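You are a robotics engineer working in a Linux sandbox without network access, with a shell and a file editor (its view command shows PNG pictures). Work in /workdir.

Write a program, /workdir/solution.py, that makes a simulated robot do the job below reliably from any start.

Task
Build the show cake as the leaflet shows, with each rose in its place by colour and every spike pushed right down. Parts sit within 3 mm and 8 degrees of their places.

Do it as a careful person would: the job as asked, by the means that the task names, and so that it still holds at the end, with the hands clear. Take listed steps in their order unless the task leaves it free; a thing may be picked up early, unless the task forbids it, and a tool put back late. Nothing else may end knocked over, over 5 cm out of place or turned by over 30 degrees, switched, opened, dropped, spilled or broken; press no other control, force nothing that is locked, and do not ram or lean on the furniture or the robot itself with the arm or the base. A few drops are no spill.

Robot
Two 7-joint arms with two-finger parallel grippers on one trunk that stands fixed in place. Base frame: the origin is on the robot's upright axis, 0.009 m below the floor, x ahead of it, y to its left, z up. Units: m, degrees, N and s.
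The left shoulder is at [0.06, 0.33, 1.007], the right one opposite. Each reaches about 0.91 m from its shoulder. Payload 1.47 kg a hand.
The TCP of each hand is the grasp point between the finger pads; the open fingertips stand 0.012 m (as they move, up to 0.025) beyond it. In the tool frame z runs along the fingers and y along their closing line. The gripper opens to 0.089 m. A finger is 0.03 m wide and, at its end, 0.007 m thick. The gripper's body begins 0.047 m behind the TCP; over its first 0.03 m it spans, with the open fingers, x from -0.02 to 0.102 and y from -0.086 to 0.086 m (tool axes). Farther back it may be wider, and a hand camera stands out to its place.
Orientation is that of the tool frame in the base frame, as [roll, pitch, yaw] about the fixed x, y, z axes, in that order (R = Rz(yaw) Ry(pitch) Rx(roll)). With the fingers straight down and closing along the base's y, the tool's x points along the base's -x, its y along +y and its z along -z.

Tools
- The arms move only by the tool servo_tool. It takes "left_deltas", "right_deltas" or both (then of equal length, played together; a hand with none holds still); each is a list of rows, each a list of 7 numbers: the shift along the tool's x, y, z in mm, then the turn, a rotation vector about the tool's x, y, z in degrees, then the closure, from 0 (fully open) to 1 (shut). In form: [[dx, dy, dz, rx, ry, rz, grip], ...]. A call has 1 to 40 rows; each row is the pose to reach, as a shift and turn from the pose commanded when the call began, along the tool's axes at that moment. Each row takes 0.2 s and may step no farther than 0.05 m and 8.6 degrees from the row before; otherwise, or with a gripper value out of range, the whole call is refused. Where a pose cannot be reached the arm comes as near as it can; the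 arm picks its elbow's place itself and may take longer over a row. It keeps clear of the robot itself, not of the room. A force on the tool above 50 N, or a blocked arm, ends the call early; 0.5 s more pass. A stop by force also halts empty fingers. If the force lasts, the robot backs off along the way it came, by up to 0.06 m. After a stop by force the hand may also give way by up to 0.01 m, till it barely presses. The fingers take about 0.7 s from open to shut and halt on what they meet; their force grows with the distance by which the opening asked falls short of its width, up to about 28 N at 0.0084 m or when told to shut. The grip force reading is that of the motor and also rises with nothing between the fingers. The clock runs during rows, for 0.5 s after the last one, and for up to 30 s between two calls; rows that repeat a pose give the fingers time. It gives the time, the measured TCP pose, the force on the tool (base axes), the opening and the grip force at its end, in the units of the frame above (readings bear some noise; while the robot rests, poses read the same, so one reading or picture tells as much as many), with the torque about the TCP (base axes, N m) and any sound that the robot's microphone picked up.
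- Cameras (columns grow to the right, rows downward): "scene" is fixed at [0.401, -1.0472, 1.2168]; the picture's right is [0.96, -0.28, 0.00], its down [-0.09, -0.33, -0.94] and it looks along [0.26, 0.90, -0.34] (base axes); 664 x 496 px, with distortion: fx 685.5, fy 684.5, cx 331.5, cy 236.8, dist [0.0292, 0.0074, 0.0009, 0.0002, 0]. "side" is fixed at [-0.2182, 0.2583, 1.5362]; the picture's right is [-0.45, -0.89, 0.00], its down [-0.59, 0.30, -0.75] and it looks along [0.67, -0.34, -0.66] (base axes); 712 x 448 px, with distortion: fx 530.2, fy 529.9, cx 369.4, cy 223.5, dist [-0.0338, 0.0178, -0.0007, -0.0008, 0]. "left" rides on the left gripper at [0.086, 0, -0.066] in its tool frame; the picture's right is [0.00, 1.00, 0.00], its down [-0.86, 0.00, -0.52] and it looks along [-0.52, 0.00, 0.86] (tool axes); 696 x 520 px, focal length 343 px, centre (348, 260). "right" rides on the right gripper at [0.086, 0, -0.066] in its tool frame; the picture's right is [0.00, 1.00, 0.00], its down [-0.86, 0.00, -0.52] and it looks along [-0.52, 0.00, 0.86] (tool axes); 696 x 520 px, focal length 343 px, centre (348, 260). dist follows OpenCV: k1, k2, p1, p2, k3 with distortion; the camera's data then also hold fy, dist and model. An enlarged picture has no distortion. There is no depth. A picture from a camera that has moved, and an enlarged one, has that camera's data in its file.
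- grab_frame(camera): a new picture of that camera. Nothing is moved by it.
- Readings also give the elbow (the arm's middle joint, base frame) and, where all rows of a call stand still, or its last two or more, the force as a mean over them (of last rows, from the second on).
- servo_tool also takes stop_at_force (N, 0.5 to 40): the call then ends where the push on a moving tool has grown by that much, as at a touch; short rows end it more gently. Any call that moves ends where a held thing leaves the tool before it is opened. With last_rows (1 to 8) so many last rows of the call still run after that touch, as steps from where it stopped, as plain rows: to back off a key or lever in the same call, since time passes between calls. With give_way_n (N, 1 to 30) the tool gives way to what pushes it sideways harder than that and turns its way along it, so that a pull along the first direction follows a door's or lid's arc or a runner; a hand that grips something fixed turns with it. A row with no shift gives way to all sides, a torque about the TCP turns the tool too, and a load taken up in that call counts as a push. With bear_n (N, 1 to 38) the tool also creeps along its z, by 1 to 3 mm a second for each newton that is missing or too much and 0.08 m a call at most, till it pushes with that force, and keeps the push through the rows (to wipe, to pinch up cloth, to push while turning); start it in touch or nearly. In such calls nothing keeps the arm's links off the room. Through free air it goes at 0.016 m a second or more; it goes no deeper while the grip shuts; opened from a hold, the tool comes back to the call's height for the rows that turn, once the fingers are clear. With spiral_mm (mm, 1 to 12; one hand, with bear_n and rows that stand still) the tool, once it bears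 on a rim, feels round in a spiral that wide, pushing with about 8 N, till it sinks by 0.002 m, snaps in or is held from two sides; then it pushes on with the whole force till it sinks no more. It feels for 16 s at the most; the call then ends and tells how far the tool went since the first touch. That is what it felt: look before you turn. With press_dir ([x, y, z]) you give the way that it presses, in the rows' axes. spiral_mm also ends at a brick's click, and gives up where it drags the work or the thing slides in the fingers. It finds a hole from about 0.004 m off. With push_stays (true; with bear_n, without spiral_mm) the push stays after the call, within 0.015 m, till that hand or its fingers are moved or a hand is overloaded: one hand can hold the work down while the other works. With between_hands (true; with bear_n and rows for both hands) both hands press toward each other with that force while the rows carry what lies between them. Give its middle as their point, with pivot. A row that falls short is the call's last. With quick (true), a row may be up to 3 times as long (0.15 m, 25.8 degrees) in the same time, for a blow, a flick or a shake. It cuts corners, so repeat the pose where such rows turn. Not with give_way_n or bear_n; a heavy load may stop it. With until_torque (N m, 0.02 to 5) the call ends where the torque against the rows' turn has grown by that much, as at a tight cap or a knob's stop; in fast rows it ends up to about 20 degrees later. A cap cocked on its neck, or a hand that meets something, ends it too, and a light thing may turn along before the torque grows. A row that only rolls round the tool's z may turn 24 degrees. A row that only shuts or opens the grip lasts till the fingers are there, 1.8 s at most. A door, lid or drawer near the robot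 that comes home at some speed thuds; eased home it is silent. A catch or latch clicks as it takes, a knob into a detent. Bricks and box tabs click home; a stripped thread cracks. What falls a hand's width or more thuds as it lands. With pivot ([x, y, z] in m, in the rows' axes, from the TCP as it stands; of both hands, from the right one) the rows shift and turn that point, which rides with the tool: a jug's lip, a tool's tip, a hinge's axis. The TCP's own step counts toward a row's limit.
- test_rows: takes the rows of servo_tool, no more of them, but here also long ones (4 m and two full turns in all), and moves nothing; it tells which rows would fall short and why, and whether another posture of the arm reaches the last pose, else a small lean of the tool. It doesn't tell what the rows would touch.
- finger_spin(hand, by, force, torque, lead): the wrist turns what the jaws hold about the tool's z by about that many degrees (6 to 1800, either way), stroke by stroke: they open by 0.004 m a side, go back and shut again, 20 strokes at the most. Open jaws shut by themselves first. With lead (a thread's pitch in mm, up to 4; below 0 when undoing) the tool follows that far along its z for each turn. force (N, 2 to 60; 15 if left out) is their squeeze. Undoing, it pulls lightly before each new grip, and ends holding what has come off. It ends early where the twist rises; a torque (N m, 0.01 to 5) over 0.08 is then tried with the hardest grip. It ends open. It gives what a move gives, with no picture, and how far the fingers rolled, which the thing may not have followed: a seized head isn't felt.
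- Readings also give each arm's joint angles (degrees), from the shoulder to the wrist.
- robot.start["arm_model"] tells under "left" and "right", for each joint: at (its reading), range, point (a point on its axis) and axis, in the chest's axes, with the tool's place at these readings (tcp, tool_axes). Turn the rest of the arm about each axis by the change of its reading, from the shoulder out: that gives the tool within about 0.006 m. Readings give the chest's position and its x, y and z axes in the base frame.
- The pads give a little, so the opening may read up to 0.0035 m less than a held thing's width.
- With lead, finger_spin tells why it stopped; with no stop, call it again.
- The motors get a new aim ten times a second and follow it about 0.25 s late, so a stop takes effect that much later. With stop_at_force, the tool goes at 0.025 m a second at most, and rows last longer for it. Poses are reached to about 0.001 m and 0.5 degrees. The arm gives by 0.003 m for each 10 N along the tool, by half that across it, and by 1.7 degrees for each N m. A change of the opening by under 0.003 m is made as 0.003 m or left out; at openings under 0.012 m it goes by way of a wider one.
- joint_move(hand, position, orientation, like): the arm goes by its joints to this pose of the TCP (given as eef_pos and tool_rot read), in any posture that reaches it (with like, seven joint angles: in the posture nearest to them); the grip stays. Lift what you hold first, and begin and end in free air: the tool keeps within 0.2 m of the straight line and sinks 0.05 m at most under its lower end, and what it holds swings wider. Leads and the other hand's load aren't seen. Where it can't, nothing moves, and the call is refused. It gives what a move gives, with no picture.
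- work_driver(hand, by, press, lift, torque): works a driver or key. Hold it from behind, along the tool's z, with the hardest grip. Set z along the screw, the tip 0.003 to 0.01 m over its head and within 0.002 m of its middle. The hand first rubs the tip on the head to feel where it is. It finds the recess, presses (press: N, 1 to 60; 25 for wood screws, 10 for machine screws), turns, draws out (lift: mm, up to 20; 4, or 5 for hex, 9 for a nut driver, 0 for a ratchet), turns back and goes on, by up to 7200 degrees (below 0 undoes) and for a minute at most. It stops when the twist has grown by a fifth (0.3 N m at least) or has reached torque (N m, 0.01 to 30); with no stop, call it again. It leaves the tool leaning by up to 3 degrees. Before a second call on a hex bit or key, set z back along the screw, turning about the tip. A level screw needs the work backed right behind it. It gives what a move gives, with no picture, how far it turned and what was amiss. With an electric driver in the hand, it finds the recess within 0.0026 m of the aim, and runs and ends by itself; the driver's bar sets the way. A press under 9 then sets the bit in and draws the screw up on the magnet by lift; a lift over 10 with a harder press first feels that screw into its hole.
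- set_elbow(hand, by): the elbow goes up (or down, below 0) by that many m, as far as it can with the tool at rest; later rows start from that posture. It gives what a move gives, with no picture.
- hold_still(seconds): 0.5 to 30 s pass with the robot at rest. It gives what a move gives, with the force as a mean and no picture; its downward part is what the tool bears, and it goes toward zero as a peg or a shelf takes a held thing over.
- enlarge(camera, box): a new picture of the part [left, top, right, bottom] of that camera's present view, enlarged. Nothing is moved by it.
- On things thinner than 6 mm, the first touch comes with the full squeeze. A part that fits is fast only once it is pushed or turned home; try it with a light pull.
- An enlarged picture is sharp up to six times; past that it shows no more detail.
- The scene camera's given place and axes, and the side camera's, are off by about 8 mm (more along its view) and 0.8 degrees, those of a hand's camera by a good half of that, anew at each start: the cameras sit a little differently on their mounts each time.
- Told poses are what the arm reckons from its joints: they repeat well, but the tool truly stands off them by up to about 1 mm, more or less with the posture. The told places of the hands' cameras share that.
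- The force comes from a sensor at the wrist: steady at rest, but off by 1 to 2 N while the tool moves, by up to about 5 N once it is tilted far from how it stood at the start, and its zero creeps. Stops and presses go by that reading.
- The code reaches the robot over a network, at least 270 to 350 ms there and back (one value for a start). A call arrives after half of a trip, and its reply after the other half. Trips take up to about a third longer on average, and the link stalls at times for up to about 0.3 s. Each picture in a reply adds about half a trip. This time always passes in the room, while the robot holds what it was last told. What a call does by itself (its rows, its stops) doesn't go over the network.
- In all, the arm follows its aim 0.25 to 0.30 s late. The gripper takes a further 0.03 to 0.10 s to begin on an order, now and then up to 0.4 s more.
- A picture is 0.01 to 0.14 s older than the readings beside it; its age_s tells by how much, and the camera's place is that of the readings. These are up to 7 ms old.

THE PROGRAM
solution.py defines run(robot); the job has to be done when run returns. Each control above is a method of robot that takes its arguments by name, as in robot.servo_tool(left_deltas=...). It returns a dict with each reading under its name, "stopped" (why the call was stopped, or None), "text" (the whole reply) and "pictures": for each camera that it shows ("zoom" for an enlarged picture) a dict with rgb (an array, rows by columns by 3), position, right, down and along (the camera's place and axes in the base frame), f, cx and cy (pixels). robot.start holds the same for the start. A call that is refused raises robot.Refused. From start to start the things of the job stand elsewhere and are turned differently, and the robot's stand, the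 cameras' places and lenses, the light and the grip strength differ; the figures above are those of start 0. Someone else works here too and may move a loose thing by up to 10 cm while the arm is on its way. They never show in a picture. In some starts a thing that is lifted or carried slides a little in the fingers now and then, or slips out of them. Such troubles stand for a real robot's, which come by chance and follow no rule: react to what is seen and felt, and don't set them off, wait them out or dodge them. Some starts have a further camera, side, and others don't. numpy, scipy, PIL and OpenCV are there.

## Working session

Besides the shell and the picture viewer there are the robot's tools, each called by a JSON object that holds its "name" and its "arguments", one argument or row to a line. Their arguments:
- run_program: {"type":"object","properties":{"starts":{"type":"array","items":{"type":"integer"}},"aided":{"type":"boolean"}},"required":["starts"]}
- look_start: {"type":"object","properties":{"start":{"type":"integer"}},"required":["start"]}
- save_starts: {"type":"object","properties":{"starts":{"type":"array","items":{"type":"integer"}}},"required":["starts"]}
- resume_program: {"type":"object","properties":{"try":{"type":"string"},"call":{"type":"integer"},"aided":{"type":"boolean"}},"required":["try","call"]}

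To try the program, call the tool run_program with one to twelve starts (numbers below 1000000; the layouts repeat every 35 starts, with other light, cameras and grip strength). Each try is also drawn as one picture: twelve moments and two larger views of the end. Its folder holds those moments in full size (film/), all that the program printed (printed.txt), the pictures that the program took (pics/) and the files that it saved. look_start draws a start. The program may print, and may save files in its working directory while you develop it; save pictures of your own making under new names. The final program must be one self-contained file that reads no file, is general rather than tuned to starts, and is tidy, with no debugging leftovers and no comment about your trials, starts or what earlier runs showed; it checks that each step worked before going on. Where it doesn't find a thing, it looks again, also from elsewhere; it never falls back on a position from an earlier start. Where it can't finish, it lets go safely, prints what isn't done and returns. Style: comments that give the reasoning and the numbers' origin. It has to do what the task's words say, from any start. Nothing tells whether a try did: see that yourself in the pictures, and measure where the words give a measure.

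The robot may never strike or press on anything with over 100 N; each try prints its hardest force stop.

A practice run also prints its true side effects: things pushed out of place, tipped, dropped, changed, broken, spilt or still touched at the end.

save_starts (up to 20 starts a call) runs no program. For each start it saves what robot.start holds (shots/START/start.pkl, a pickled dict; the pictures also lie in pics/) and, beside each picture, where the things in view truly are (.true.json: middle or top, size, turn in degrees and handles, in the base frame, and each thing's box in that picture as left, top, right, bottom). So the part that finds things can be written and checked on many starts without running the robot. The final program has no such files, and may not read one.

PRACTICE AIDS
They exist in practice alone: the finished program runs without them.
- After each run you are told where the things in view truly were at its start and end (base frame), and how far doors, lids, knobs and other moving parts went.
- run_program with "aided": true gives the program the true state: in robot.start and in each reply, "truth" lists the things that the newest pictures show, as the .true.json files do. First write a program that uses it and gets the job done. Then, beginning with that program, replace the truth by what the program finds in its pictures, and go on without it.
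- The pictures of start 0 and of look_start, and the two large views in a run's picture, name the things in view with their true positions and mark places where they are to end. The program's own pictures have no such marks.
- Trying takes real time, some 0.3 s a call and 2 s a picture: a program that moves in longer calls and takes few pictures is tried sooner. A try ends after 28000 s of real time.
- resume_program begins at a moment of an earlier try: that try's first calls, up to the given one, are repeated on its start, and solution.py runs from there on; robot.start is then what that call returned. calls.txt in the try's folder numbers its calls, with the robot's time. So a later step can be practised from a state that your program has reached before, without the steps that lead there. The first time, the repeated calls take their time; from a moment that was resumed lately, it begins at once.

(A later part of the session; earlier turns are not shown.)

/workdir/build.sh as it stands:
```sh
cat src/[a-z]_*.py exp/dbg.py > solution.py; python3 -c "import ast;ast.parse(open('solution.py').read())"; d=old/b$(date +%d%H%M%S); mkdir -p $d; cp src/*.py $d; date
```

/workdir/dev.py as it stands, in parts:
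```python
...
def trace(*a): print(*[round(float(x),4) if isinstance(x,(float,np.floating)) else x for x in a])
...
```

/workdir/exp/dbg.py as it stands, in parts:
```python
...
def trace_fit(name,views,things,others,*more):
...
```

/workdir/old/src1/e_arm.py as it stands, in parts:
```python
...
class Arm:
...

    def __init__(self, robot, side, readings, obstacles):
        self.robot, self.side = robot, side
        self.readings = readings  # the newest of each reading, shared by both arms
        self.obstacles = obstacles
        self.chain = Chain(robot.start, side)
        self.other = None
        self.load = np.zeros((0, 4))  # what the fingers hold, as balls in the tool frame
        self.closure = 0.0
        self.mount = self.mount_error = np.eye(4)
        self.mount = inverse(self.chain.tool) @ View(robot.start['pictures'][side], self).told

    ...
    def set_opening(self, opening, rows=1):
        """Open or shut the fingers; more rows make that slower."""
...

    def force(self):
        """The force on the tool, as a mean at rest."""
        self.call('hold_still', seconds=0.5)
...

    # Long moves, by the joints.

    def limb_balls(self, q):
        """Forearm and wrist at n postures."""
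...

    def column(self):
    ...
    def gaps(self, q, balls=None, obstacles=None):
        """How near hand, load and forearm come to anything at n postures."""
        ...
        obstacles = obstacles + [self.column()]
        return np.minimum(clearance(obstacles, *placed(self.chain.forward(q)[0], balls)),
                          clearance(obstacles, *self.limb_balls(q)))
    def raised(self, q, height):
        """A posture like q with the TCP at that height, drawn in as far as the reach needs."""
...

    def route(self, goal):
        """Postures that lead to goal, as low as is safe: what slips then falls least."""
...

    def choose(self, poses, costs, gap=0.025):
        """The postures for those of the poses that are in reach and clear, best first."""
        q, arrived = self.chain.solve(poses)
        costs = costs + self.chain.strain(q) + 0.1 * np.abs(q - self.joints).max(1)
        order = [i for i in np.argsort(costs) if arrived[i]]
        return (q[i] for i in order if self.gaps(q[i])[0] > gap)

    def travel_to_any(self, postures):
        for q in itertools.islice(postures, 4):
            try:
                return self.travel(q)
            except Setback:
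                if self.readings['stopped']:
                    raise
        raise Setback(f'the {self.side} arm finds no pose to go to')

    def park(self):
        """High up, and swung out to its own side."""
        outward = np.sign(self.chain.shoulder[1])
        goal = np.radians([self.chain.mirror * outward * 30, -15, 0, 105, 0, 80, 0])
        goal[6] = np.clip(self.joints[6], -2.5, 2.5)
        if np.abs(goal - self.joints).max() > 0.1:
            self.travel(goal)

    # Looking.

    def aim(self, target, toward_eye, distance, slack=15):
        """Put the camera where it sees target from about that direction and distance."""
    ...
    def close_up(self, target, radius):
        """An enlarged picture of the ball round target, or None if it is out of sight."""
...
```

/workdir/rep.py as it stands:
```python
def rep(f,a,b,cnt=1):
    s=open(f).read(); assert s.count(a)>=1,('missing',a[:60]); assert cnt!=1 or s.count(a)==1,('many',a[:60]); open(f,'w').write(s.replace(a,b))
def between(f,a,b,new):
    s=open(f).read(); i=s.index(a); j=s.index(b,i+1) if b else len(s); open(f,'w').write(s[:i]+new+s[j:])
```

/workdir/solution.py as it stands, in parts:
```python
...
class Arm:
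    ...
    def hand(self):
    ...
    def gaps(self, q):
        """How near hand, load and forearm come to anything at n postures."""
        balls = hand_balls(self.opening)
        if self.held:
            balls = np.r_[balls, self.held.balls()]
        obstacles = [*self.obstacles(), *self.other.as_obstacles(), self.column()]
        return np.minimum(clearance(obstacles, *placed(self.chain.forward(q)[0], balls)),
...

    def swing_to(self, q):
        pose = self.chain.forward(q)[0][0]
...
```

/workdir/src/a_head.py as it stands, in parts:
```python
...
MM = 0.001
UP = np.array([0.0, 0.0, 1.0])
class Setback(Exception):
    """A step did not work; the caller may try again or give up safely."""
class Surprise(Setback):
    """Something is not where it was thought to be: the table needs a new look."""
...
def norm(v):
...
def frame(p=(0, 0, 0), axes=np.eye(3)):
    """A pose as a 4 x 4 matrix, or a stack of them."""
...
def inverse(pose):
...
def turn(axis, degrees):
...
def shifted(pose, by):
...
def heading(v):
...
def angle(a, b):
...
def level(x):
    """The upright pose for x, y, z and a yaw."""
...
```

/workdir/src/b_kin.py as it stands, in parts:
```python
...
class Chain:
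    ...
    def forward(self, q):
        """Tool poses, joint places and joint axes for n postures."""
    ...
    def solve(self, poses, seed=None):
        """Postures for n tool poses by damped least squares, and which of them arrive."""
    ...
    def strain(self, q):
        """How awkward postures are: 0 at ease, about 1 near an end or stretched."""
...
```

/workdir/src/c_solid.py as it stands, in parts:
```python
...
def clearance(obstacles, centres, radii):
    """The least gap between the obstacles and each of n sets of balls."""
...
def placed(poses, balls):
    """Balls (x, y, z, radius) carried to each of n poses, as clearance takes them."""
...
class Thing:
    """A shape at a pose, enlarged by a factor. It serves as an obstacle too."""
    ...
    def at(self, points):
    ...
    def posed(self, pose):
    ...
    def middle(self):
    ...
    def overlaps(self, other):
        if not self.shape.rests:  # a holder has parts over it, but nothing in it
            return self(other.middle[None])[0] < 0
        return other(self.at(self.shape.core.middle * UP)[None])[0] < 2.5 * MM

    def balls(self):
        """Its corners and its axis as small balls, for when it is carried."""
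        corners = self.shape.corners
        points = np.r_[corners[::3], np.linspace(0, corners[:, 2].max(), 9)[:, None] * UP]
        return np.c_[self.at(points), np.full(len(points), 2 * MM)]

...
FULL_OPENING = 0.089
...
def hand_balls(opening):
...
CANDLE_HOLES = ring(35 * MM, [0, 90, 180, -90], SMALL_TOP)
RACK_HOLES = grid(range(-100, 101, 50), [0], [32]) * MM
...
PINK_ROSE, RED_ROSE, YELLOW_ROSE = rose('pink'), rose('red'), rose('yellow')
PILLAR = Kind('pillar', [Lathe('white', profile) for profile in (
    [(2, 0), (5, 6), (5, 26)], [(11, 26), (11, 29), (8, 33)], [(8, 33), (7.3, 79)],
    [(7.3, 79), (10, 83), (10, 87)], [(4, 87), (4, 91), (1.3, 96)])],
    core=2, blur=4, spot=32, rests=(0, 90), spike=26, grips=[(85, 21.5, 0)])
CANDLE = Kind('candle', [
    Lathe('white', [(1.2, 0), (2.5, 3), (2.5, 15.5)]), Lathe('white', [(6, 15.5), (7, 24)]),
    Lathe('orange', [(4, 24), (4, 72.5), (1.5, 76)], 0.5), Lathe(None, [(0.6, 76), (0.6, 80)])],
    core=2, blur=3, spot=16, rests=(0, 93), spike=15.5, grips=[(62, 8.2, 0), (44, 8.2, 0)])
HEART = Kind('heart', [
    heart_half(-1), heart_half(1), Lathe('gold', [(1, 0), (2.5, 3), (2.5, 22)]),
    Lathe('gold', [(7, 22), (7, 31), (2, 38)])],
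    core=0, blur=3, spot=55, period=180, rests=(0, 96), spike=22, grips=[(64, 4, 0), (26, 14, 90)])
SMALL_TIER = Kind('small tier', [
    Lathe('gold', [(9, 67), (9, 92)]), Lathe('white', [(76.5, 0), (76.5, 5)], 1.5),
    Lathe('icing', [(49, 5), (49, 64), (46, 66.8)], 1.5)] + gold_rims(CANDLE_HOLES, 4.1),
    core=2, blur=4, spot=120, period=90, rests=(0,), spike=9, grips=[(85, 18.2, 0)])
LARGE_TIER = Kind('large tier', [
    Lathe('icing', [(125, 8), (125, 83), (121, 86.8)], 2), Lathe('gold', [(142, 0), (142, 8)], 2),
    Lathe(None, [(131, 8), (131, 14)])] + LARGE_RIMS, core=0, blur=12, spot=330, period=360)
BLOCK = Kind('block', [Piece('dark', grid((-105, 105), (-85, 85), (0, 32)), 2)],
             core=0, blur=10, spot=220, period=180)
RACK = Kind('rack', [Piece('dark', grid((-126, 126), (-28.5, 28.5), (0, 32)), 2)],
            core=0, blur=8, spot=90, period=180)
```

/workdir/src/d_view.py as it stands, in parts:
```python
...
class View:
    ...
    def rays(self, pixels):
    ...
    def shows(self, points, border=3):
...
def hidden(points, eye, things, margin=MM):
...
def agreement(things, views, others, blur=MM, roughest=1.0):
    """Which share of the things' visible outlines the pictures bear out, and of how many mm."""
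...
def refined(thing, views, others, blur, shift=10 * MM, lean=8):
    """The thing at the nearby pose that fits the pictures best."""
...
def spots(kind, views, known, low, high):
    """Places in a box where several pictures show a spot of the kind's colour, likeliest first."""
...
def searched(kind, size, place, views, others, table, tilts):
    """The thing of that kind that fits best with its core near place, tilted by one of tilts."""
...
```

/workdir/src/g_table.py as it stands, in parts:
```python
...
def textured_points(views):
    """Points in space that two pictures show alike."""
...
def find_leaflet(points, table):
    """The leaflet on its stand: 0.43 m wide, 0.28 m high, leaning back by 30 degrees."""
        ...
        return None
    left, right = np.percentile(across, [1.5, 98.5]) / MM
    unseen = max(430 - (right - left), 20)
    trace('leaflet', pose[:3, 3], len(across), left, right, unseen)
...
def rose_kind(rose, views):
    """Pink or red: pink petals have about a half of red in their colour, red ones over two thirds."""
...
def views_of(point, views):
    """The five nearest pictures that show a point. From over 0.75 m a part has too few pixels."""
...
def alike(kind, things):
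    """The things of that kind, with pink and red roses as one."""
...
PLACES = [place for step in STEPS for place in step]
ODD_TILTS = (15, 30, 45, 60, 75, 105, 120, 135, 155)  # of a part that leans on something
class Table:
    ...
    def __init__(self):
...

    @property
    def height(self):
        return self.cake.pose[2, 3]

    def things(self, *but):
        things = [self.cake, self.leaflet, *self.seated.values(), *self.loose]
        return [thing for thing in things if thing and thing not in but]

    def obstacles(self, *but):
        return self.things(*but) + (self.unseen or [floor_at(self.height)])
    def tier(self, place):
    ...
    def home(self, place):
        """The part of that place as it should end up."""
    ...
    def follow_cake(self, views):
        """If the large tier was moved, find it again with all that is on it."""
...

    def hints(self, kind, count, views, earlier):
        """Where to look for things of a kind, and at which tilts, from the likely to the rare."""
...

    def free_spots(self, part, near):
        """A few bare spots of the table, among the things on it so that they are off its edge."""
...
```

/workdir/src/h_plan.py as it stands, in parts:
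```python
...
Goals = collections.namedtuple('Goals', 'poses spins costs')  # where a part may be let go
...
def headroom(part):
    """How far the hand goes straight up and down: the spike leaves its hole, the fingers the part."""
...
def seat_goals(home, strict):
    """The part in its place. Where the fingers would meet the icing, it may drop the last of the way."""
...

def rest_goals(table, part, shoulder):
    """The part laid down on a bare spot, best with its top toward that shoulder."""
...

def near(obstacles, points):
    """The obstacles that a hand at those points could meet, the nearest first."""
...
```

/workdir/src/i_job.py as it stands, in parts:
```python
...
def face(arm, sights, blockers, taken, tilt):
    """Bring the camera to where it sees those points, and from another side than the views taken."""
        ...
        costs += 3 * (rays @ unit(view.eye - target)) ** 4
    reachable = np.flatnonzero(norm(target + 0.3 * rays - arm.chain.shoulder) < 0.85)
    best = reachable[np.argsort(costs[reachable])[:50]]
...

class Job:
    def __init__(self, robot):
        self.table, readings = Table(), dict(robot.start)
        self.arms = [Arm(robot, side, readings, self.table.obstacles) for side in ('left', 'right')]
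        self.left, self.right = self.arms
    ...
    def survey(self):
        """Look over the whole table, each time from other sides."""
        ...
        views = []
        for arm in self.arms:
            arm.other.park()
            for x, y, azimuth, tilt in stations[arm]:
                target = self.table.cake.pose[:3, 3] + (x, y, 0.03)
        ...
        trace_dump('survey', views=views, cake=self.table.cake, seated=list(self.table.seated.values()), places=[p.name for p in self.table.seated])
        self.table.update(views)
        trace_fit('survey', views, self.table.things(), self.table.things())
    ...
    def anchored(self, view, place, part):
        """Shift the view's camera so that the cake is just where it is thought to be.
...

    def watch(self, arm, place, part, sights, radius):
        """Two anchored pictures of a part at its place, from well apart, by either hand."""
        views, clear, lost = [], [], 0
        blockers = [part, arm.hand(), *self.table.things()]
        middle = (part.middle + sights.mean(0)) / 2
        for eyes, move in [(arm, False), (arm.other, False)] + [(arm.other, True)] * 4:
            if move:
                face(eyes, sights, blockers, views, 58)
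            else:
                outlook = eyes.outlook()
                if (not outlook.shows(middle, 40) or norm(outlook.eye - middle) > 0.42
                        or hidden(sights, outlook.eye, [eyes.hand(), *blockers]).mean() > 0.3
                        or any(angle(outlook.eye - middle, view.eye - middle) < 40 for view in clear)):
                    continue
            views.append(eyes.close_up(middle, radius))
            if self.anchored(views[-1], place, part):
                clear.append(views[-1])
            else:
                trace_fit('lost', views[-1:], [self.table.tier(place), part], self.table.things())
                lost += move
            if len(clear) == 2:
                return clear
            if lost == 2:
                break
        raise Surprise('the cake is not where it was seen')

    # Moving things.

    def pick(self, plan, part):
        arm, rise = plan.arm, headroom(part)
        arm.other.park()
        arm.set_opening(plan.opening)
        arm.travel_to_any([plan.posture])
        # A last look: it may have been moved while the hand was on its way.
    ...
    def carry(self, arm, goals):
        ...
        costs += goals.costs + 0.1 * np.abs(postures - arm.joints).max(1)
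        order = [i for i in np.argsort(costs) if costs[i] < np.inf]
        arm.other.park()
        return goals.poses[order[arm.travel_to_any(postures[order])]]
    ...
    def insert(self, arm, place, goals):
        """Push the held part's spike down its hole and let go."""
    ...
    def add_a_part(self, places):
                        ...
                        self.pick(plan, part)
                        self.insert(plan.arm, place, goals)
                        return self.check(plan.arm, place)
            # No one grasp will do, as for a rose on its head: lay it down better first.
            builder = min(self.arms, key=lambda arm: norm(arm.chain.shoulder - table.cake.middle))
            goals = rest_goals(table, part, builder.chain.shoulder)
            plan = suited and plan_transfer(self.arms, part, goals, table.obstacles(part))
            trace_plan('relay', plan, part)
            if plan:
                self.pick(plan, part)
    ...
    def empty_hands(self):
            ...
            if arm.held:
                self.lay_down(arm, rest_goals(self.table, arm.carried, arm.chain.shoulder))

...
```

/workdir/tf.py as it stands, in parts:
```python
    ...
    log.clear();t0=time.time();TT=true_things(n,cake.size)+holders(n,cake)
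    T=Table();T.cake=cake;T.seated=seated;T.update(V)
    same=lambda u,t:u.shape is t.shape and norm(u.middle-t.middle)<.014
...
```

```bash
cd /workdir && cat > e1.py <<'E'
from rep import *
f='src/g_table.py'
between(f,"    def hints(self, kind","    def free_spots",'''    def hints(self, kind, count, views):
        """Where to look for things of a kind, and at which tilts, from the likely to the rare."""
        origin, core, tilts = self.cake.pose[:3, 3], kind.core.middle * UP, kind.rests or (0,)
        if kind in (PILLAR, HEART):
            for rack, hole in itertools.product(alike(RACK, self.loose), RACK_HOLES):
                yield rack.at(hole + core - kind.spike * UP), (0,)
        # Upright on the table or in a holder, then lying, fallen on the cake, or leaning on something.
        upright, low = (origin + [(-0.32, -0.68, a), (0.4, 0.68, b)]
                        for a, b in ((core[2], core[2] + 0.02 * bool(kind.rests)), (0.006, 0.055)))
        upstairs = origin + [(-0.13, -0.13, 0.085), (0.13, 0.13, 0.3)]
        rounds = [(low, tilts) if 'rose' in kind.name else (upright, (0,))] * 2
        if kind.rests:
            rounds += [(low, tilts), (upstairs, tilts), (low, ODD_TILTS), (upstairs, ODD_TILTS)]
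        for box, tilts in rounds:
            bases = (LARGE_TIER, SMALL_TIER) if box is upstairs else (BLOCK, RACK) if kind.rests else ()
            known = [thing for thing in self.things() if thing.shape not in bases]
            for spot in itertools.islice(spots(kind, views, known, *box), count + 3):
                yield spot, tilts

    def fits(self, kind, count, views, guesses):
        """Things of a kind, fitted at the guesses and then at the hints, each with its share."""
        def rated(thing):
            share, length = agreement([thing], views_of(thing.middle, views), self.things(), kind.blur / 2)
            trace('   spot', kind.name, thing.middle, round(thing.tilt), round(share, 2), round(length))
            return thing, share * (length > 100)

        for guess in guesses:
            if near := views_of(guess.middle, views):
                thing, share = rated(refined(guess, near, self.things(), 3 * MM))
                yield thing, share + 0.25 * (not kind.rests)  # a sheen can all but hide a holder
        tried = set()
        for spot, tilts in self.hints(kind, count, views):
            near, others = views_of(spot, views), self.things()
            if len(near) > 1 and (*spot, tilts) not in tried and clearance(others, spot[None], 0) > 0:
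                tried.add((*spot, tilts))
                yield rated(searched(kind, self.cake.size, spot, near, others, self.height, tilts))

    def find(self, kind, count, views, guesses):
        """Add plainly seen things to the loose ones, up to count. Gives the doubtful ones, best first."""
        doubtful = []
        for thing, share in self.fits(kind, count, views, guesses):
            if share < 0.33 or any(map(thing.overlaps, self.things() + alike(kind, self.phantoms))):
                continue
            if kind is RED_ROSE:
                thing.shape = rose_kind(thing, views_of(thing.middle, views))
            if share < (0.62 if kind is PILLAR else 0.5):  # much in the room is white
                doubtful.append((share, thing))
                continue
            trace('found', thing.shape.name, thing.middle, round(thing.tilt), share)
            self.loose.append(thing)
            if len(alike(kind, self.loose)) >= count:
                return []
        return [thing for _, thing in sorted(doubtful, key=lambda pair: -pair[0])]

    def under_candles(self):
        """The two ways in which the block can lie under its row of candles."""
        row = sorted((part.middle for part in alike(CANDLE, self.loose)), key=lambda middle: middle[1])
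        if len(row) != len(CANDLE_HOLES):
            return []
        pose = level(np.r_[np.mean(row, 0)[:2], self.height, heading(row[-1] - row[0])])
        return [Thing(BLOCK, pose @ turn('z', side) @ frame((0, -55 * MM * self.cake.size, 0)), self.cake.size)
                for side in (0, 180)]

    def update(self, views, held):
        """Find everything that is neither on the cake nor in a hand."""
        self.follow_cake(views)
        self.print_marks = np.r_[self.print_marks, textured_points(views)]
        self.leaflet = find_leaflet(self.print_marks, self.height)
        wanted = collections.Counter(place.kind for place in PLACES if place not in self.seated)
        wanted.subtract(held)
        wanted[RED_ROSE] += wanted[PINK_ROSE]  # these are found together and told apart later
        wanted[BLOCK] = wanted[RACK] = 1
        earlier, self.unseen, doubtful = self.loose, [], {}
        self.loose = [thing for thing in earlier if len(views_of(thing.middle, views)) < 2]
        for kind in (SMALL_TIER, CANDLE, BLOCK, RACK, PILLAR, RED_ROSE, HEART, YELLOW_ROSE):
            if len(alike(kind, self.loose)) < wanted[kind]:
                guesses = alike(kind, earlier) + (self.under_candles() if kind is BLOCK else [])
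                doubtful[kind] = self.find(kind, wanted[kind], views, guesses)
                self.loose += doubtful[kind][:not kind.rests]
        # The doubtful parts come last, so that they take no plain one's place.
        for kind, things in doubtful.items():
            for thing in things:
                if len(alike(kind, self.loose)) < wanted[kind] and not any(map(thing.overlaps, self.things())):
                    trace('doubtful', thing.shape.name, thing.middle, round(thing.tilt))
                    self.loose.append(thing)

''')
between(f,"    left, right = np.percentile","    unseen =",'''    starts = across[:, None]
    fullest = across[np.argmax(((across >= starts) & (across < starts + 0.42)).sum(1))]
    left, right = np.percentile(across[(across >= fullest) & (across < fullest + 0.42)], [2, 98]) / MM
''')
f='src/c_solid.py'
rep(f,"""            return self(other.middle[None])[0] < 0
""","""            return self(other.middle[None])[0] < -5 * MM
""")
E
python3 e1.py; sed -i 's/T.update(V)/T.update(V,[])/' tf.py t.py; (timeout 500 python3 tf.py '008_start1*' '009_start0' > o1.txt &  timeout 500 python3 tf.py '008_start[2-9]' '009_start4' > o2.txt; wait); cat o1.txt o2.txt
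```

```text
008_start1 t59 leaf [41] sma70 can60 blo59 rac56 pil78 red58 pin52 yel65 DOUBT heart MISS heart block rack EXTRA ('block', array([ 0.739, -0.143,  0.752])) ('rack', array([ 0.587, -0.147,  0.752])) ('heart', array([0.661, 0.036, 0.823]))
008_start11 t9 leaf [44] sma63 can53 blo87 rac66 pil78 pin58 red57 hea82 yel73 DOUBT MISS EXTRA
008_start13 t29 leaf [57] sma62 can56 blo67 rac83 pil70 red60 pin61 hea69 yel80 DOUBT candle MISS EXTRA
008_start17 t20 leaf [58] sma75 can66 blo60 rac75 pil90 red71 pin66 hea75 DOUBT MISS pink rose yellow rose block EXTRA ('block', array([ 0.536, -0.568,  0.737]))
008_start18 t12 leaf [79] sma67 can59 blo100 rac79 pil84 red55 pin58 hea81 yel67 DOUBT MISS EXTRA
008_start19 t30 leaf [46] sma79 can58 blo54 rac74 pil90 pin66 red68 hea82 DOUBT yellow rose MISS red rose yellow rose block EXTRA ('block', array([ 0.57 , -0.522,  0.738])) ('yellow rose', array([0.706, 0.041, 0.751]))
009_start0/d069 t18 leaf [57] sma75 can62 blo57 rac55 pil84 pin68 red74 hea81 yel78 DOUBT MISS block EXTRA ('block', array([ 0.751, -0.277,  0.755]))
009_start0/d207 t13 leaf [66] sma78 can59 blo65 rac61 pil91 hea86 yel75 DOUBT MISS block EXTRA ('block', array([ 0.751, -0.28 ,  0.755]))
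008_start2 t10 leaf [64] sma81 can65 blo93 rac77 pil79 pin62 red72 hea79 yel79 DOUBT MISS EXTRA
008_start4 t9 leaf [61] sma79 can53 blo57 rac78 pil90 pin57 red69 hea82 yel66 DOUBT MISS block EXTRA ('block', array([ 0.664, -0.285,  0.752]))
008_start6 t47 leaf [20] sma50 blo67 rac66 pil62 red52 hea57 yel64 DOUBT candle candle pink rose red rose pink rose MISS candle EXTRA
008_start8 t78 leaf [23] sma74 can65 blo64 rac52 pil74 red61 pin64 yel72 DOUBT heart MISS pink rose heart block rack EXTRA ('block', array([ 0.744, -0.276,  0.751])) ('rack', array([ 0.55 , -0.342,  0.751])) ('heart', array([ 0.631, -0.445,  0.763]))
008_start9 t10 leaf [35] sma81 can69 blo50 rac74 pil88 red53 pin58 hea89 yel71 DOUBT MISS block EXTRA ('block', array([ 0.663, -0.298,  0.749]))
009_start4/d070 t12 leaf [37] sma78 can67 blo64 rac74 pil91 pin70 red76 hea81 yel76 DOUBT MISS block EXTRA ('block', array([ 0.672, -0.282,  0.751]))
009_start4/d185 t14 leaf [32] sma81 can69 blo63 rac75 pil93 red80 hea84 yel73 DOUBT MISS block EXTRA ('block', array([ 0.675, -0.289,  0.751]))
009_start4/d253 t10 leaf [54] sma80 can67 blo54 rac70 pil81 red76 hea71 DOUBT MISS block EXTRA ('block', array([ 0.676, -0.285,  0.751]))
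009_start4/d354 t7 leaf [70] sma78 can71 blo75 rac60 pil80 hea76 DOUBT MISS EXTRA
```

```bash
cd /workdir && cat > e1.py <<'E'
from rep import *
f='src/g_table.py'
rep(f,"""            if share < (0.62 if kind is PILLAR else 0.5):  # much in the room is white
""","""            # Much in the room is white, and one side of a holder alone fits fairly well.
            if share < (0.62 if kind is PILLAR else 0.5 if kind.rests else 0.85):
""")

f='src/e_arm.py'
rep(f,"def __init__(self, robot, side, readings, obstacles):","def __init__(self, robot, side, readings, table):")
rep(f,"        self.obstacles = obstacles\n","        self.table = table\n")
rep(f,"*self.obstacles(),","*self.table.obstacles(),")
between(f,"    def force(self)","    # Long moves","")
rep(f,'''        balls = hand_balls(self.opening)
        if self.held:
            balls = np.r_[balls, self.held.balls()]
        obstacles''','''        obstacles''')
rep(f,"*placed(self.chain.forward(q)[0], balls))","*placed(self.chain.forward(q)[0], self.balls()))")
rep(f,'''    def limb_balls(''','''    def balls(self):
        """The hand and its load, in the tool frame."""
        return np.concatenate([hand_balls(self.opening)] + ([self.held.balls()] if self.held else []))

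    def limb_balls(''')
between(f,"    def route(","    def swing_to",'''    def parked(self, q):
        """High up and swung out to its own side, with the wrist's roll as in q."""
        outward = np.sign(self.chain.shoulder[1]) * self.chain.mirror
        return np.r_[np.radians([30 * outward, -15, 0, 105, 0, 80]), np.clip(q[6], -2.5, 2.5)]

    def route(self, goal):
        """Postures that lead to goal, as low as is safe: what slips then falls least."""
        start = self.joints
        poses, end_gaps = self.chain.forward([start, goal])[0], self.gaps([start, goal])
        ends = poses[:, :3, 3]

        def safe(a, b):
            q = np.linspace(a, b, int(np.abs(b - a) @ [50, 50, 30, 40, 25, 25, 10]) + 3)
            away = norm(self.chain.forward(q)[0][:, None, :3, 3] - ends)
            # 20 mm of air on the way; less only near an end that is itself closer.
            wanted = np.minimum(0.02, (end_gaps - 2 * MM + 0.1 * away).min(1))
            return np.all(self.gaps(q) >= wanted)

        # Pass over the height of all loose things, since any of them may have been moved.
        centres, radii = placed(poses, self.balls())
        hanging = np.max(ends[:, 2:] - centres[..., 2] + radii)
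        lowest = max(ends[:, 2].min(), self.table.skyline + hanging)
        aside = [self.parked(start), self.parked(goal)]
        tucked = [np.r_[q[0], high[1:]] for q, high in zip((start, goal), aside)]
        for middle, extra in itertools.product(([], tucked, aside), (0, 0.03, 0.06, 0.1, 0.15, 0.22, 0.3)):
            path = [start, *self.raised(start, lowest + extra), *middle, *self.raised(goal, lowest + extra), goal]
            legs = [(a, b) for a, b in zip(path, path[1:]) if np.abs(a - b).max() > 1e-6]
            if all(safe(a, b) for a, b in legs):
                return [b for _, b in legs]
        return None

''')
between(f,"    def choose(","    # Looking",'''    def choose(self, poses, costs, gap=0.025):
        """The postures for those of the poses that are in reach and clear, best first."""
        order = np.argsort(costs)
        for batch in np.array_split(order, len(order) // 600 + 1):
            q, arrived = self.chain.solve(np.asarray(poses)[batch])
            totals = costs[batch] + self.chain.strain(q) + 0.1 * np.abs(q - self.joints).max(1)
            yield from (q[i] for i in np.argsort(totals) if arrived[i] and self.gaps(q[i])[0] > gap)

    def travel_to_any(self, postures):
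        """Go to the first of the postures that has a clear way to it, and tell which."""
        blocked = []
        for i, q in enumerate(postures):
            if any(np.abs(q - other).max() < 0.06 * len(blocked) for other in blocked):
                continue
            route = self.route(q)
            if route is not None:
                for stop in route:
                    self.swing_to(stop)
                return i
            blocked.append(q)
        raise Setback(f'the {self.side} arm finds no clear way')

    def park(self):
        if np.abs(self.parked(self.joints) - self.joints).max() > 0.1:
            self.travel_to_any([self.parked(self.joints)])

''')
f='src/g_table.py'
rep(f,'''    def things(self, *but):''','''    @property
    def skyline(self):
        """The tallest loose thing, a pillar in its rack, is 0.11 m high at the most."""
        return self.height + 0.115 if self.cake else 0

    def things(self, *but):''')

f='src/h_plan.py'
between(f,"def rest_goals","def near(",'''def rest_goals(table, part, shoulder, anyhow=False):
    """The part laid down on a bare spot, best with its top toward that shoulder.

    With anyhow, it may also be set on its tip, as flat as the grasp allows.
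    """
    poses, spins, costs = [], [], []
    tilts = [tilt for tilt in part.shape.rests if 0 < tilt < 100] or [0]
    if anyhow:
        tilts += [75, 60, 45, 30, 15, 0]
    for (rank, spot), tilt, away, spin in itertools.product(
            enumerate(table.free_spots(part, shoulder)), tilts, range(-150, 181, 30), (0, 180)):
        pose = turn('z', heading(shoulder - spot) + 90 + away) @ turn('x', tilt)
        lying = part.posed(pose @ turn('z', spin + 90 * (part.shape is not HEART)))
        shift = np.r_[(spot - lying.middle)[:2], table.height + 1.5 * MM - lying.foot]
        poses.append(shifted(lying.pose, shift))
        spins.append(spin)
        costs.append(0.5 * rank + (away / 70) ** 2 + abs(tilt - tilts[0]) / 20)
    return Goals(np.reshape(poses, (-1, 4, 4)), np.array(spins), np.array(costs))


''')
f='src/i_job.py'
rep(f,"readings, self.table.obstacles)","readings, self.table)")
between(f,"    reachable = np.flatnonzero","class Job",'''    near_enough = norm(target + 0.3 * rays - arm.chain.shoulder) < 0.85
    arm.aim(target, rays[near_enough], costs[near_enough], (0.22, 0.29, 0.38))


''')
rep(f,'''        for arm in self.arms:
            arm.other.park()
            for x, y, azimuth''','''        for arm in [arm for arm in self.arms if not arm.held]:
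            arm.other.park()
            arm.set_opening(FULL_OPENING)
            for x, y, azimuth''')
rep(f,"self.table.update(views)","self.table.update(views, [arm.held.shape for arm in self.arms if arm.held])")
between(f,"    def watch(","    # Moving things",'''    def watch(self, arm, place, part, sights, radius):
        """Anchored pictures of a part at its place, by either hand: two from well apart if they can be had."""
        views, clear, lost = [], [], 0
        blockers = [part, arm.hand(), *self.table.things()]
        middle = (part.middle + sights.mean(0)) / 2
        for eyes, move in [(arm, False), (arm.other, False)] + [(arm.other, True)] * 4:
            if move:
                try:
                    face(eyes, sights, blockers, views, 58)
                except Surprise:
                    raise
                except Setback:
                    break
            else:
                outlook = eyes.outlook()
                if (not outlook.shows(middle, 40) or norm(outlook.eye - middle) > 0.42
                        or hidden(sights, outlook.eye, [eyes.hand(), *blockers]).mean() > 0.3 and not eyes.held
                        or any(angle(outlook.eye - middle, view.eye - middle) < 40 for view in clear)):
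                    continue
            views.append(eyes.close_up(middle, radius))
            if self.anchored(views[-1], place, part):
                clear.append(views[-1])
            else:
                trace_fit('lost', views[-1:], [self.table.tier(place), part], self.table.things())
                lost += move
            if len(clear) == 2 or lost == 2:
                break
        if not clear:
            raise Surprise('the cake is not where it was seen')
        return clear

''')
rep(f,'''        arm, rise = plan.arm, headroom(part)
''','''        arm, rise = plan.arm, headroom(part)
        if not part.shape.period:
            part.pose = plan.tool @ inverse(plan.grasp.pose)
''')
rep(f,'''        order = [i for i in np.argsort(costs) if costs[i] < np.inf]
''','''        order = [i for i in np.argsort(costs) if costs[i] < np.inf and not goals.spins[i] % (arm.held.shape.period or 1)]
''')
rep(f,'''                        self.insert(plan.arm, place, goals)
''','''                        try:
                            self.insert(plan.arm, place, goals)
                        except Surprise:
                            if not plan.arm.held:
                                raise
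                            self.survey()
                            self.insert(plan.arm, place, seat_goals(table.home(place), strict))
''')
rep(f,"arm.carried, arm.chain.shoulder))","arm.carried, arm.chain.shoulder, anyhow=True))")
E
python3 e1.py; sh build.sh; (timeout 500 python3 tf.py '008_start1*' '009_start0' > o1.txt &  timeout 500 python3 tf.py '008_start[2-9]' '009_start4' > o2.txt; wait); cat o1.txt o2.txt | grep -v 'MISS EXTRA$'
```

```text
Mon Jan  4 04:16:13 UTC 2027
008_start17 t22 leaf [58] sma75 can66 blo100 pil90 red70 pin68 hea75 DOUBT MISS pink rose yellow rose EXTRA
008_start19 t26 leaf [46] sma79 can58 blo90 pil90 pin67 red68 hea82 DOUBT yellow rose MISS red rose yellow rose EXTRA ('yellow rose', array([0.706, 0.041, 0.75 ]))
008_start6 t50 leaf [20] sma50 pil62 red52 hea57 yel64 DOUBT candle candle pink rose red rose pink rose MISS candle EXTRA
```

{"name": "run_program", "arguments": {
  "starts": [0,9,17,19]
}}

```text
start 0: the program ran to its end; ended at 946 s after 506 calls; force stops 0; side effects: sc candle1 is still touched; picture: runs/010_start0/film.png
truly, at the start (base frame, m): large cake tier middle [0.553, 0.007, 0.783], turned -75.0 degrees; cake pillar middle [0.596, 0.357, 0.794], turned -48.0 degrees; cake pillar middle [0.63, 0.319, 0.794], turned -48.0 degrees; cake pillar middle [0.664, 0.281, 0.794], turned -48.0 degrees; cake pillar middle [0.697, 0.244, 0.794], turned -48.0 degrees; pink rose middle [0.588, -0.33, 0.773], turned -73.0 degrees; red rose middle [0.476, -0.255, 0.759], turned 54.0 degrees; yellow rose middle [0.561, -0.404, 0.759], turned 25.0 degrees; red rose middle [0.697, -0.424, 0.759], turned -135.0 degrees; pink rose middle [0.633, -0.284, 0.773], turned -153.0 degrees; small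 cake tier middle [0.414, 0.264, 0.785], turned -137.0 degrees; cake candle middle [0.674, -0.224, 0.796], turned -73.0 degrees; cake candle middle [0.689, -0.273, 0.796], turned -73.0 degrees; cake candle middle [0.704, -0.321, 0.796], turned -73.0 degrees; cake candle middle [0.718, -0.369, 0.796], turned -73.0 degrees; heart topper middle [0.563, 0.395, 0.789], turned -48.0 degrees
truly, at the end (base frame, m): large cake tier middle [0.553, 0.007, 0.783], turned -75.0 degrees; cake pillar middle [0.496, 0.04, 0.849], turned -61.0 degrees; cake pillar middle [0.52, -0.051, 0.849], turned -103.0 degrees; cake pillar middle [0.611, -0.027, 0.849], turned -54.0 degrees; cake pillar middle [0.587, 0.065, 0.849], turned -85.0 degrees; pink rose middle [0.527, -0.093, 0.827], turned -68.0 degrees; red rose middle [0.481, -0.066, 0.827], turned 99.0 degrees; yellow rose middle [0.454, -0.019, 0.827], turned 60.0 degrees; red rose middle [0.454, 0.033, 0.827], turned -111.0 degrees; pink rose middle [0.481, 0.08, 0.827], turned -78.0 degrees; small cake tier middle [0.553, 0.003, 0.951], turned -162.0 degrees; cake candle middle [0.585, 0.021, 0.994], turned 54.0 degrees; cake candle middle [0.563, -0.028, 1.005], turned -19.0 degrees; cake candle middle [0.704, -0.321, 0.796], turned -73.0 degrees; cake candle middle [0.718, -0.369, 0.796], turned -73.0 degrees; heart topper middle [0.551, 0.011, 1.014], turned -73.0 degrees
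Setback: pillar 3 stands 1.4 mm proud.
Setback: candle 1 stands 3.4 mm proud.
Setback: the left arm finds no clear way.
Setback: the left arm finds no clear way.
Setback: the left arm finds no clear way.
Setback: the left arm finds no clear way.
Setback: the left arm finds no clear way.
Setback: the left arm finds no clear way.
Setback: the left arm finds no clear way.
Setback: the left arm finds no clear way.
Setback: the left arm finds no clear way.
Setback: the left arm finds no clear way.
Setback: the left arm finds no clear way.
Setback: the left arm finds no clear way.
Not done: candle 1, candle 3, candle 4

start 9: the program ran to its end; ended at 545 s after 290 calls; force stops 0; side effects: none; picture: runs/010_start9/film.png
truly, at the start (base frame, m): large cake tier middle [0.579, 0.021, 0.778], turned -85.0 degrees; cake pillar middle [0.661, 0.403, 0.79], turned -98.0 degrees; cake pillar middle [0.653, 0.351, 0.79], turned -98.0 degrees; cake pillar middle [0.646, 0.3, 0.79], turned -98.0 degrees; cake pillar middle [0.638, 0.248, 0.79], turned -98.0 degrees; pink rose middle [0.443, -0.299, 0.744], turned 66.0 degrees; red rose middle [0.391, -0.133, 0.754], turned -8.0 degrees; yellow rose middle [0.504, -0.517, 0.744], turned -170.0 degrees; red rose middle [0.557, -0.328, 0.768], turned 119.0 degrees; pink rose middle [0.559, -0.265, 0.768], turned -171.0 degrees; small cake tier middle [0.446, 0.322, 0.781], turned -134.0 degrees; cake candle middle [0.618, -0.22, 0.792], turned -91.0 degrees; cake candle middle [0.617, -0.272, 0.792], turned -91.0 degrees; cake candle middle [0.616, -0.324, 0.792], turned -91.0 degrees; cake candle middle [0.615, -0.376, 0.792], turned -91.0 degrees; heart topper middle [0.668, 0.455, 0.785],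 turned -98.0 degrees
truly, at the end (base frame, m): large cake tier middle [0.578, 0.021, 0.778], turned -85.0 degrees; cake pillar middle [0.661, 0.403, 0.79], turned -98.0 degrees; cake pillar middle [0.653, 0.351, 0.79], turned -98.0 degrees; cake pillar middle [0.646, 0.3, 0.79], turned -98.0 degrees; cake pillar middle [0.632, -0.024, 0.847], turned -143.0 degrees; pink rose middle [0.516, 0.108, 0.824], turned 31.0 degrees; red rose middle [0.481, 0.065, 0.824], turned 127.0 degrees; yellow rose middle [0.472, 0.012, 0.824], turned -159.0 degrees; red rose middle [0.491, -0.041, 0.824], turned 141.0 degrees; pink rose middle [0.533, -0.076, 0.824], turned -156.0 degrees; small cake tier middle [0.446, 0.322, 0.781], turned -134.0 degrees; cake candle middle [0.618, -0.22, 0.792], turned -91.0 degrees; cake candle middle [0.617, -0.272, 0.792], turned -91.0 degrees; cake candle middle [0.616, -0.324, 0.792], turned -91.0 degrees; cake candle middle [0.615, -0.376, 0.792], turned -91.0 degrees; heart topper middle [0.668, 0.455, 0.785], turned -98.0 degrees
Setback: the right arm finds no clear way.
Setback: the right arm finds no clear way.
Setback: the right arm finds no clear way.
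Setback: the right arm finds no clear way.
Setback: the right arm finds no clear way.
Setback: the right arm finds no clear way.
Setback: the right arm finds no clear way.
Setback: the right arm finds no clear way.
Setback: the right arm finds no clear way.
Setback: the right arm finds no clear way.
Setback: the right arm finds no clear way.
Not done: pillar 2, pillar 3, pillar 4, the small tier, the heart, candle 1, candle 2, candle 3, candle 4

start 17: the program ran to its end; ended at 563 s after 296 calls; force stops 0; side effects: none; picture: runs/010_start17/film.png
truly, at the start (base frame, m): large cake tier middle [0.503, -0.262, 0.765], turned -104.0 degrees; cake pillar middle [0.654, 0.08, 0.777], turned -97.0 degrees; cake pillar middle [0.648, 0.03, 0.777], turned -97.0 degrees; cake pillar middle [0.641, -0.021, 0.777], turned -97.0 degrees; cake pillar middle [0.635, -0.072, 0.777], turned -97.0 degrees; pink rose middle [0.268, -0.587, 0.732], turned -36.0 degrees; red rose middle [0.317, -0.402, 0.731], turned 71.0 degrees; yellow rose middle [0.275, -0.633, 0.731], turned -124.0 degrees; red rose middle [0.455, -0.612, 0.755], turned 130.0 degrees; pink rose middle [0.444, -0.552, 0.755], turned -160.0 degrees; small cake tier middle [0.458, 0.06, 0.768], turned 100.0 degrees; cake candle middle [0.492, -0.496, 0.778], turned -80.0 degrees; cake candle middle [0.501, -0.547, 0.778], turned -80.0 degrees; cake candle middle [0.51, -0.597, 0.778], turned -80.0 degrees; cake candle middle [0.519, -0.648, 0.778], turned -80.0 degrees; heart topper middle [0.66, 0.131, 0.772], turned -97.0 degrees
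truly, at the end (base frame, m): large cake tier middle [0.503, -0.262, 0.765], turned -104.0 degrees; cake pillar middle [0.654, 0.08, 0.777], turned -97.0 degrees; cake pillar middle [0.648, 0.03, 0.777], turned -97.0 degrees; cake pillar middle [0.641, -0.021, 0.777], turned -97.0 degrees; cake pillar middle [0.635, -0.072, 0.777], turned -97.0 degrees; pink rose middle [0.268, -0.587, 0.732], turned -36.0 degrees; red rose middle [0.317, -0.402, 0.731], turned 71.0 degrees; yellow rose middle [0.401, -0.237, 0.81], turned -146.0 degrees; red rose middle [0.403, -0.291, 0.81], turned -167.0 degrees; pink rose middle [0.43, -0.337, 0.81], turned 125.0 degrees; small cake tier middle [0.458, 0.06, 0.768], turned 100.0 degrees; cake candle middle [0.492, -0.496, 0.778], turned -80.0 degrees; cake candle middle [0.501, -0.547, 0.778], turned -80.0 degrees; cake candle middle [0.51, -0.597, 0.778], turned -80.0 degrees; cake candle middle [0.52, -0.648, 0.778], turned -80.0 degrees; heart topper middle [0.66, 0.131, 0.772], turned -97.0 degrees
Setback: the left arm finds no clear way.
Setback: the left arm finds no clear way.
Setback: the left arm finds no clear way.
Setback: the left arm finds no clear way.
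Setback: the left arm finds no clear way.
Setback: the left arm finds no clear way.
Setback: the left arm finds no clear way.
Setback: the left arm finds no clear way.
Setback: the left arm finds no clear way.
Setback: the left arm finds no clear way.
Setback: the left arm finds no clear way.
Not done: rose 1 (pink rose), rose 2 (red rose), pillar 1, pillar 2, pillar 3, pillar 4, the small tier, the heart, candle 1, candle 2, candle 3, candle 4

start 19: the program ran to its end; ended at 537 s after 266 calls; force stops 0; side effects: none; picture: runs/010_start19/film.png
truly, at the start (base frame, m): large cake tier middle [0.439, -0.182, 0.765], turned -96.0 degrees; cake pillar middle [0.679, 0.111, 0.776], turned -80.0 degrees; cake pillar middle [0.687, 0.064, 0.776], turned -80.0 degrees; cake pillar middle [0.695, 0.016, 0.776], turned -80.0 degrees; cake pillar middle [0.703, -0.032, 0.776], turned -80.0 degrees; pink rose middle [0.395, -0.509, 0.755], turned -93.0 degrees; red rose middle [0.283, -0.401, 0.733], turned 36.0 degrees; yellow rose middle [0.253, -0.529, 0.737], turned 167.0 degrees; red rose middle [0.442, -0.726, 0.737], turned -1.0 degrees; pink rose middle [0.45, -0.483, 0.755], turned -173.0 degrees; small cake tier middle [0.444, 0.078, 0.767], turned -138.0 degrees; cake candle middle [0.507, -0.442, 0.777], turned -93.0 degrees; cake candle middle [0.504, -0.491, 0.777], turned -93.0 degrees; cake candle middle [0.502, -0.539, 0.777], turned -93.0 degrees; cake candle middle [0.499, -0.587, 0.777], turned -93.0 degrees; heart topper middle [0.67, 0.159, 0.771], turned -80.0 degrees
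truly, at the end (base frame, m): large cake tier middle [0.439, -0.182, 0.765], turned -96.0 degrees; cake pillar middle [0.679, 0.111, 0.776], turned -80.0 degrees; cake pillar middle [0.687, 0.064, 0.776], turned -80.0 degrees; cake pillar middle [0.695, 0.016, 0.776], turned -80.0 degrees; cake pillar middle [0.703, -0.032, 0.776], turned -80.0 degrees; pink rose middle [0.38, -0.262, 0.807], turned -18.0 degrees; red rose middle [0.349, -0.222, 0.807], turned 30.0 degrees; yellow rose middle [0.34, -0.171, 0.807], turned 173.0 degrees; red rose middle [0.359, -0.124, 0.807], turned 159.0 degrees; pink rose middle [0.399, -0.092, 0.807], turned 136.0 degrees; small cake tier middle [0.444, 0.078, 0.767], turned -138.0 degrees; cake candle middle [0.507, -0.442, 0.777], turned -93.0 degrees; cake candle middle [0.504, -0.491, 0.777], turned -93.0 degrees; cake candle middle [0.502, -0.539, 0.777], turned -93.0 degrees; cake candle middle [0.499, -0.587, 0.777], turned -93.0 degrees; heart topper middle [0.67, 0.159, 0.771], turned -80.0 degrees
Setback: the left arm finds no clear way.
Setback: the left arm finds no clear way.
Setback: the left arm finds no clear way.
Setback: the left arm finds no clear way.
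Setback: the left arm finds no clear way.
Setback: the left arm finds no clear way.
Setback: the left arm finds no clear way.
Setback: the left arm finds no clear way.
Setback: the left arm finds no clear way.
Setback: the left arm finds no clear way.
Setback: the left arm finds no clear way.
Setback: the left arm finds no clear way.
Not done: pillar 1, pillar 2, pillar 3, pillar 4, the small tier, the heart, candle 1, candle 2, candle 3, candle 4
```

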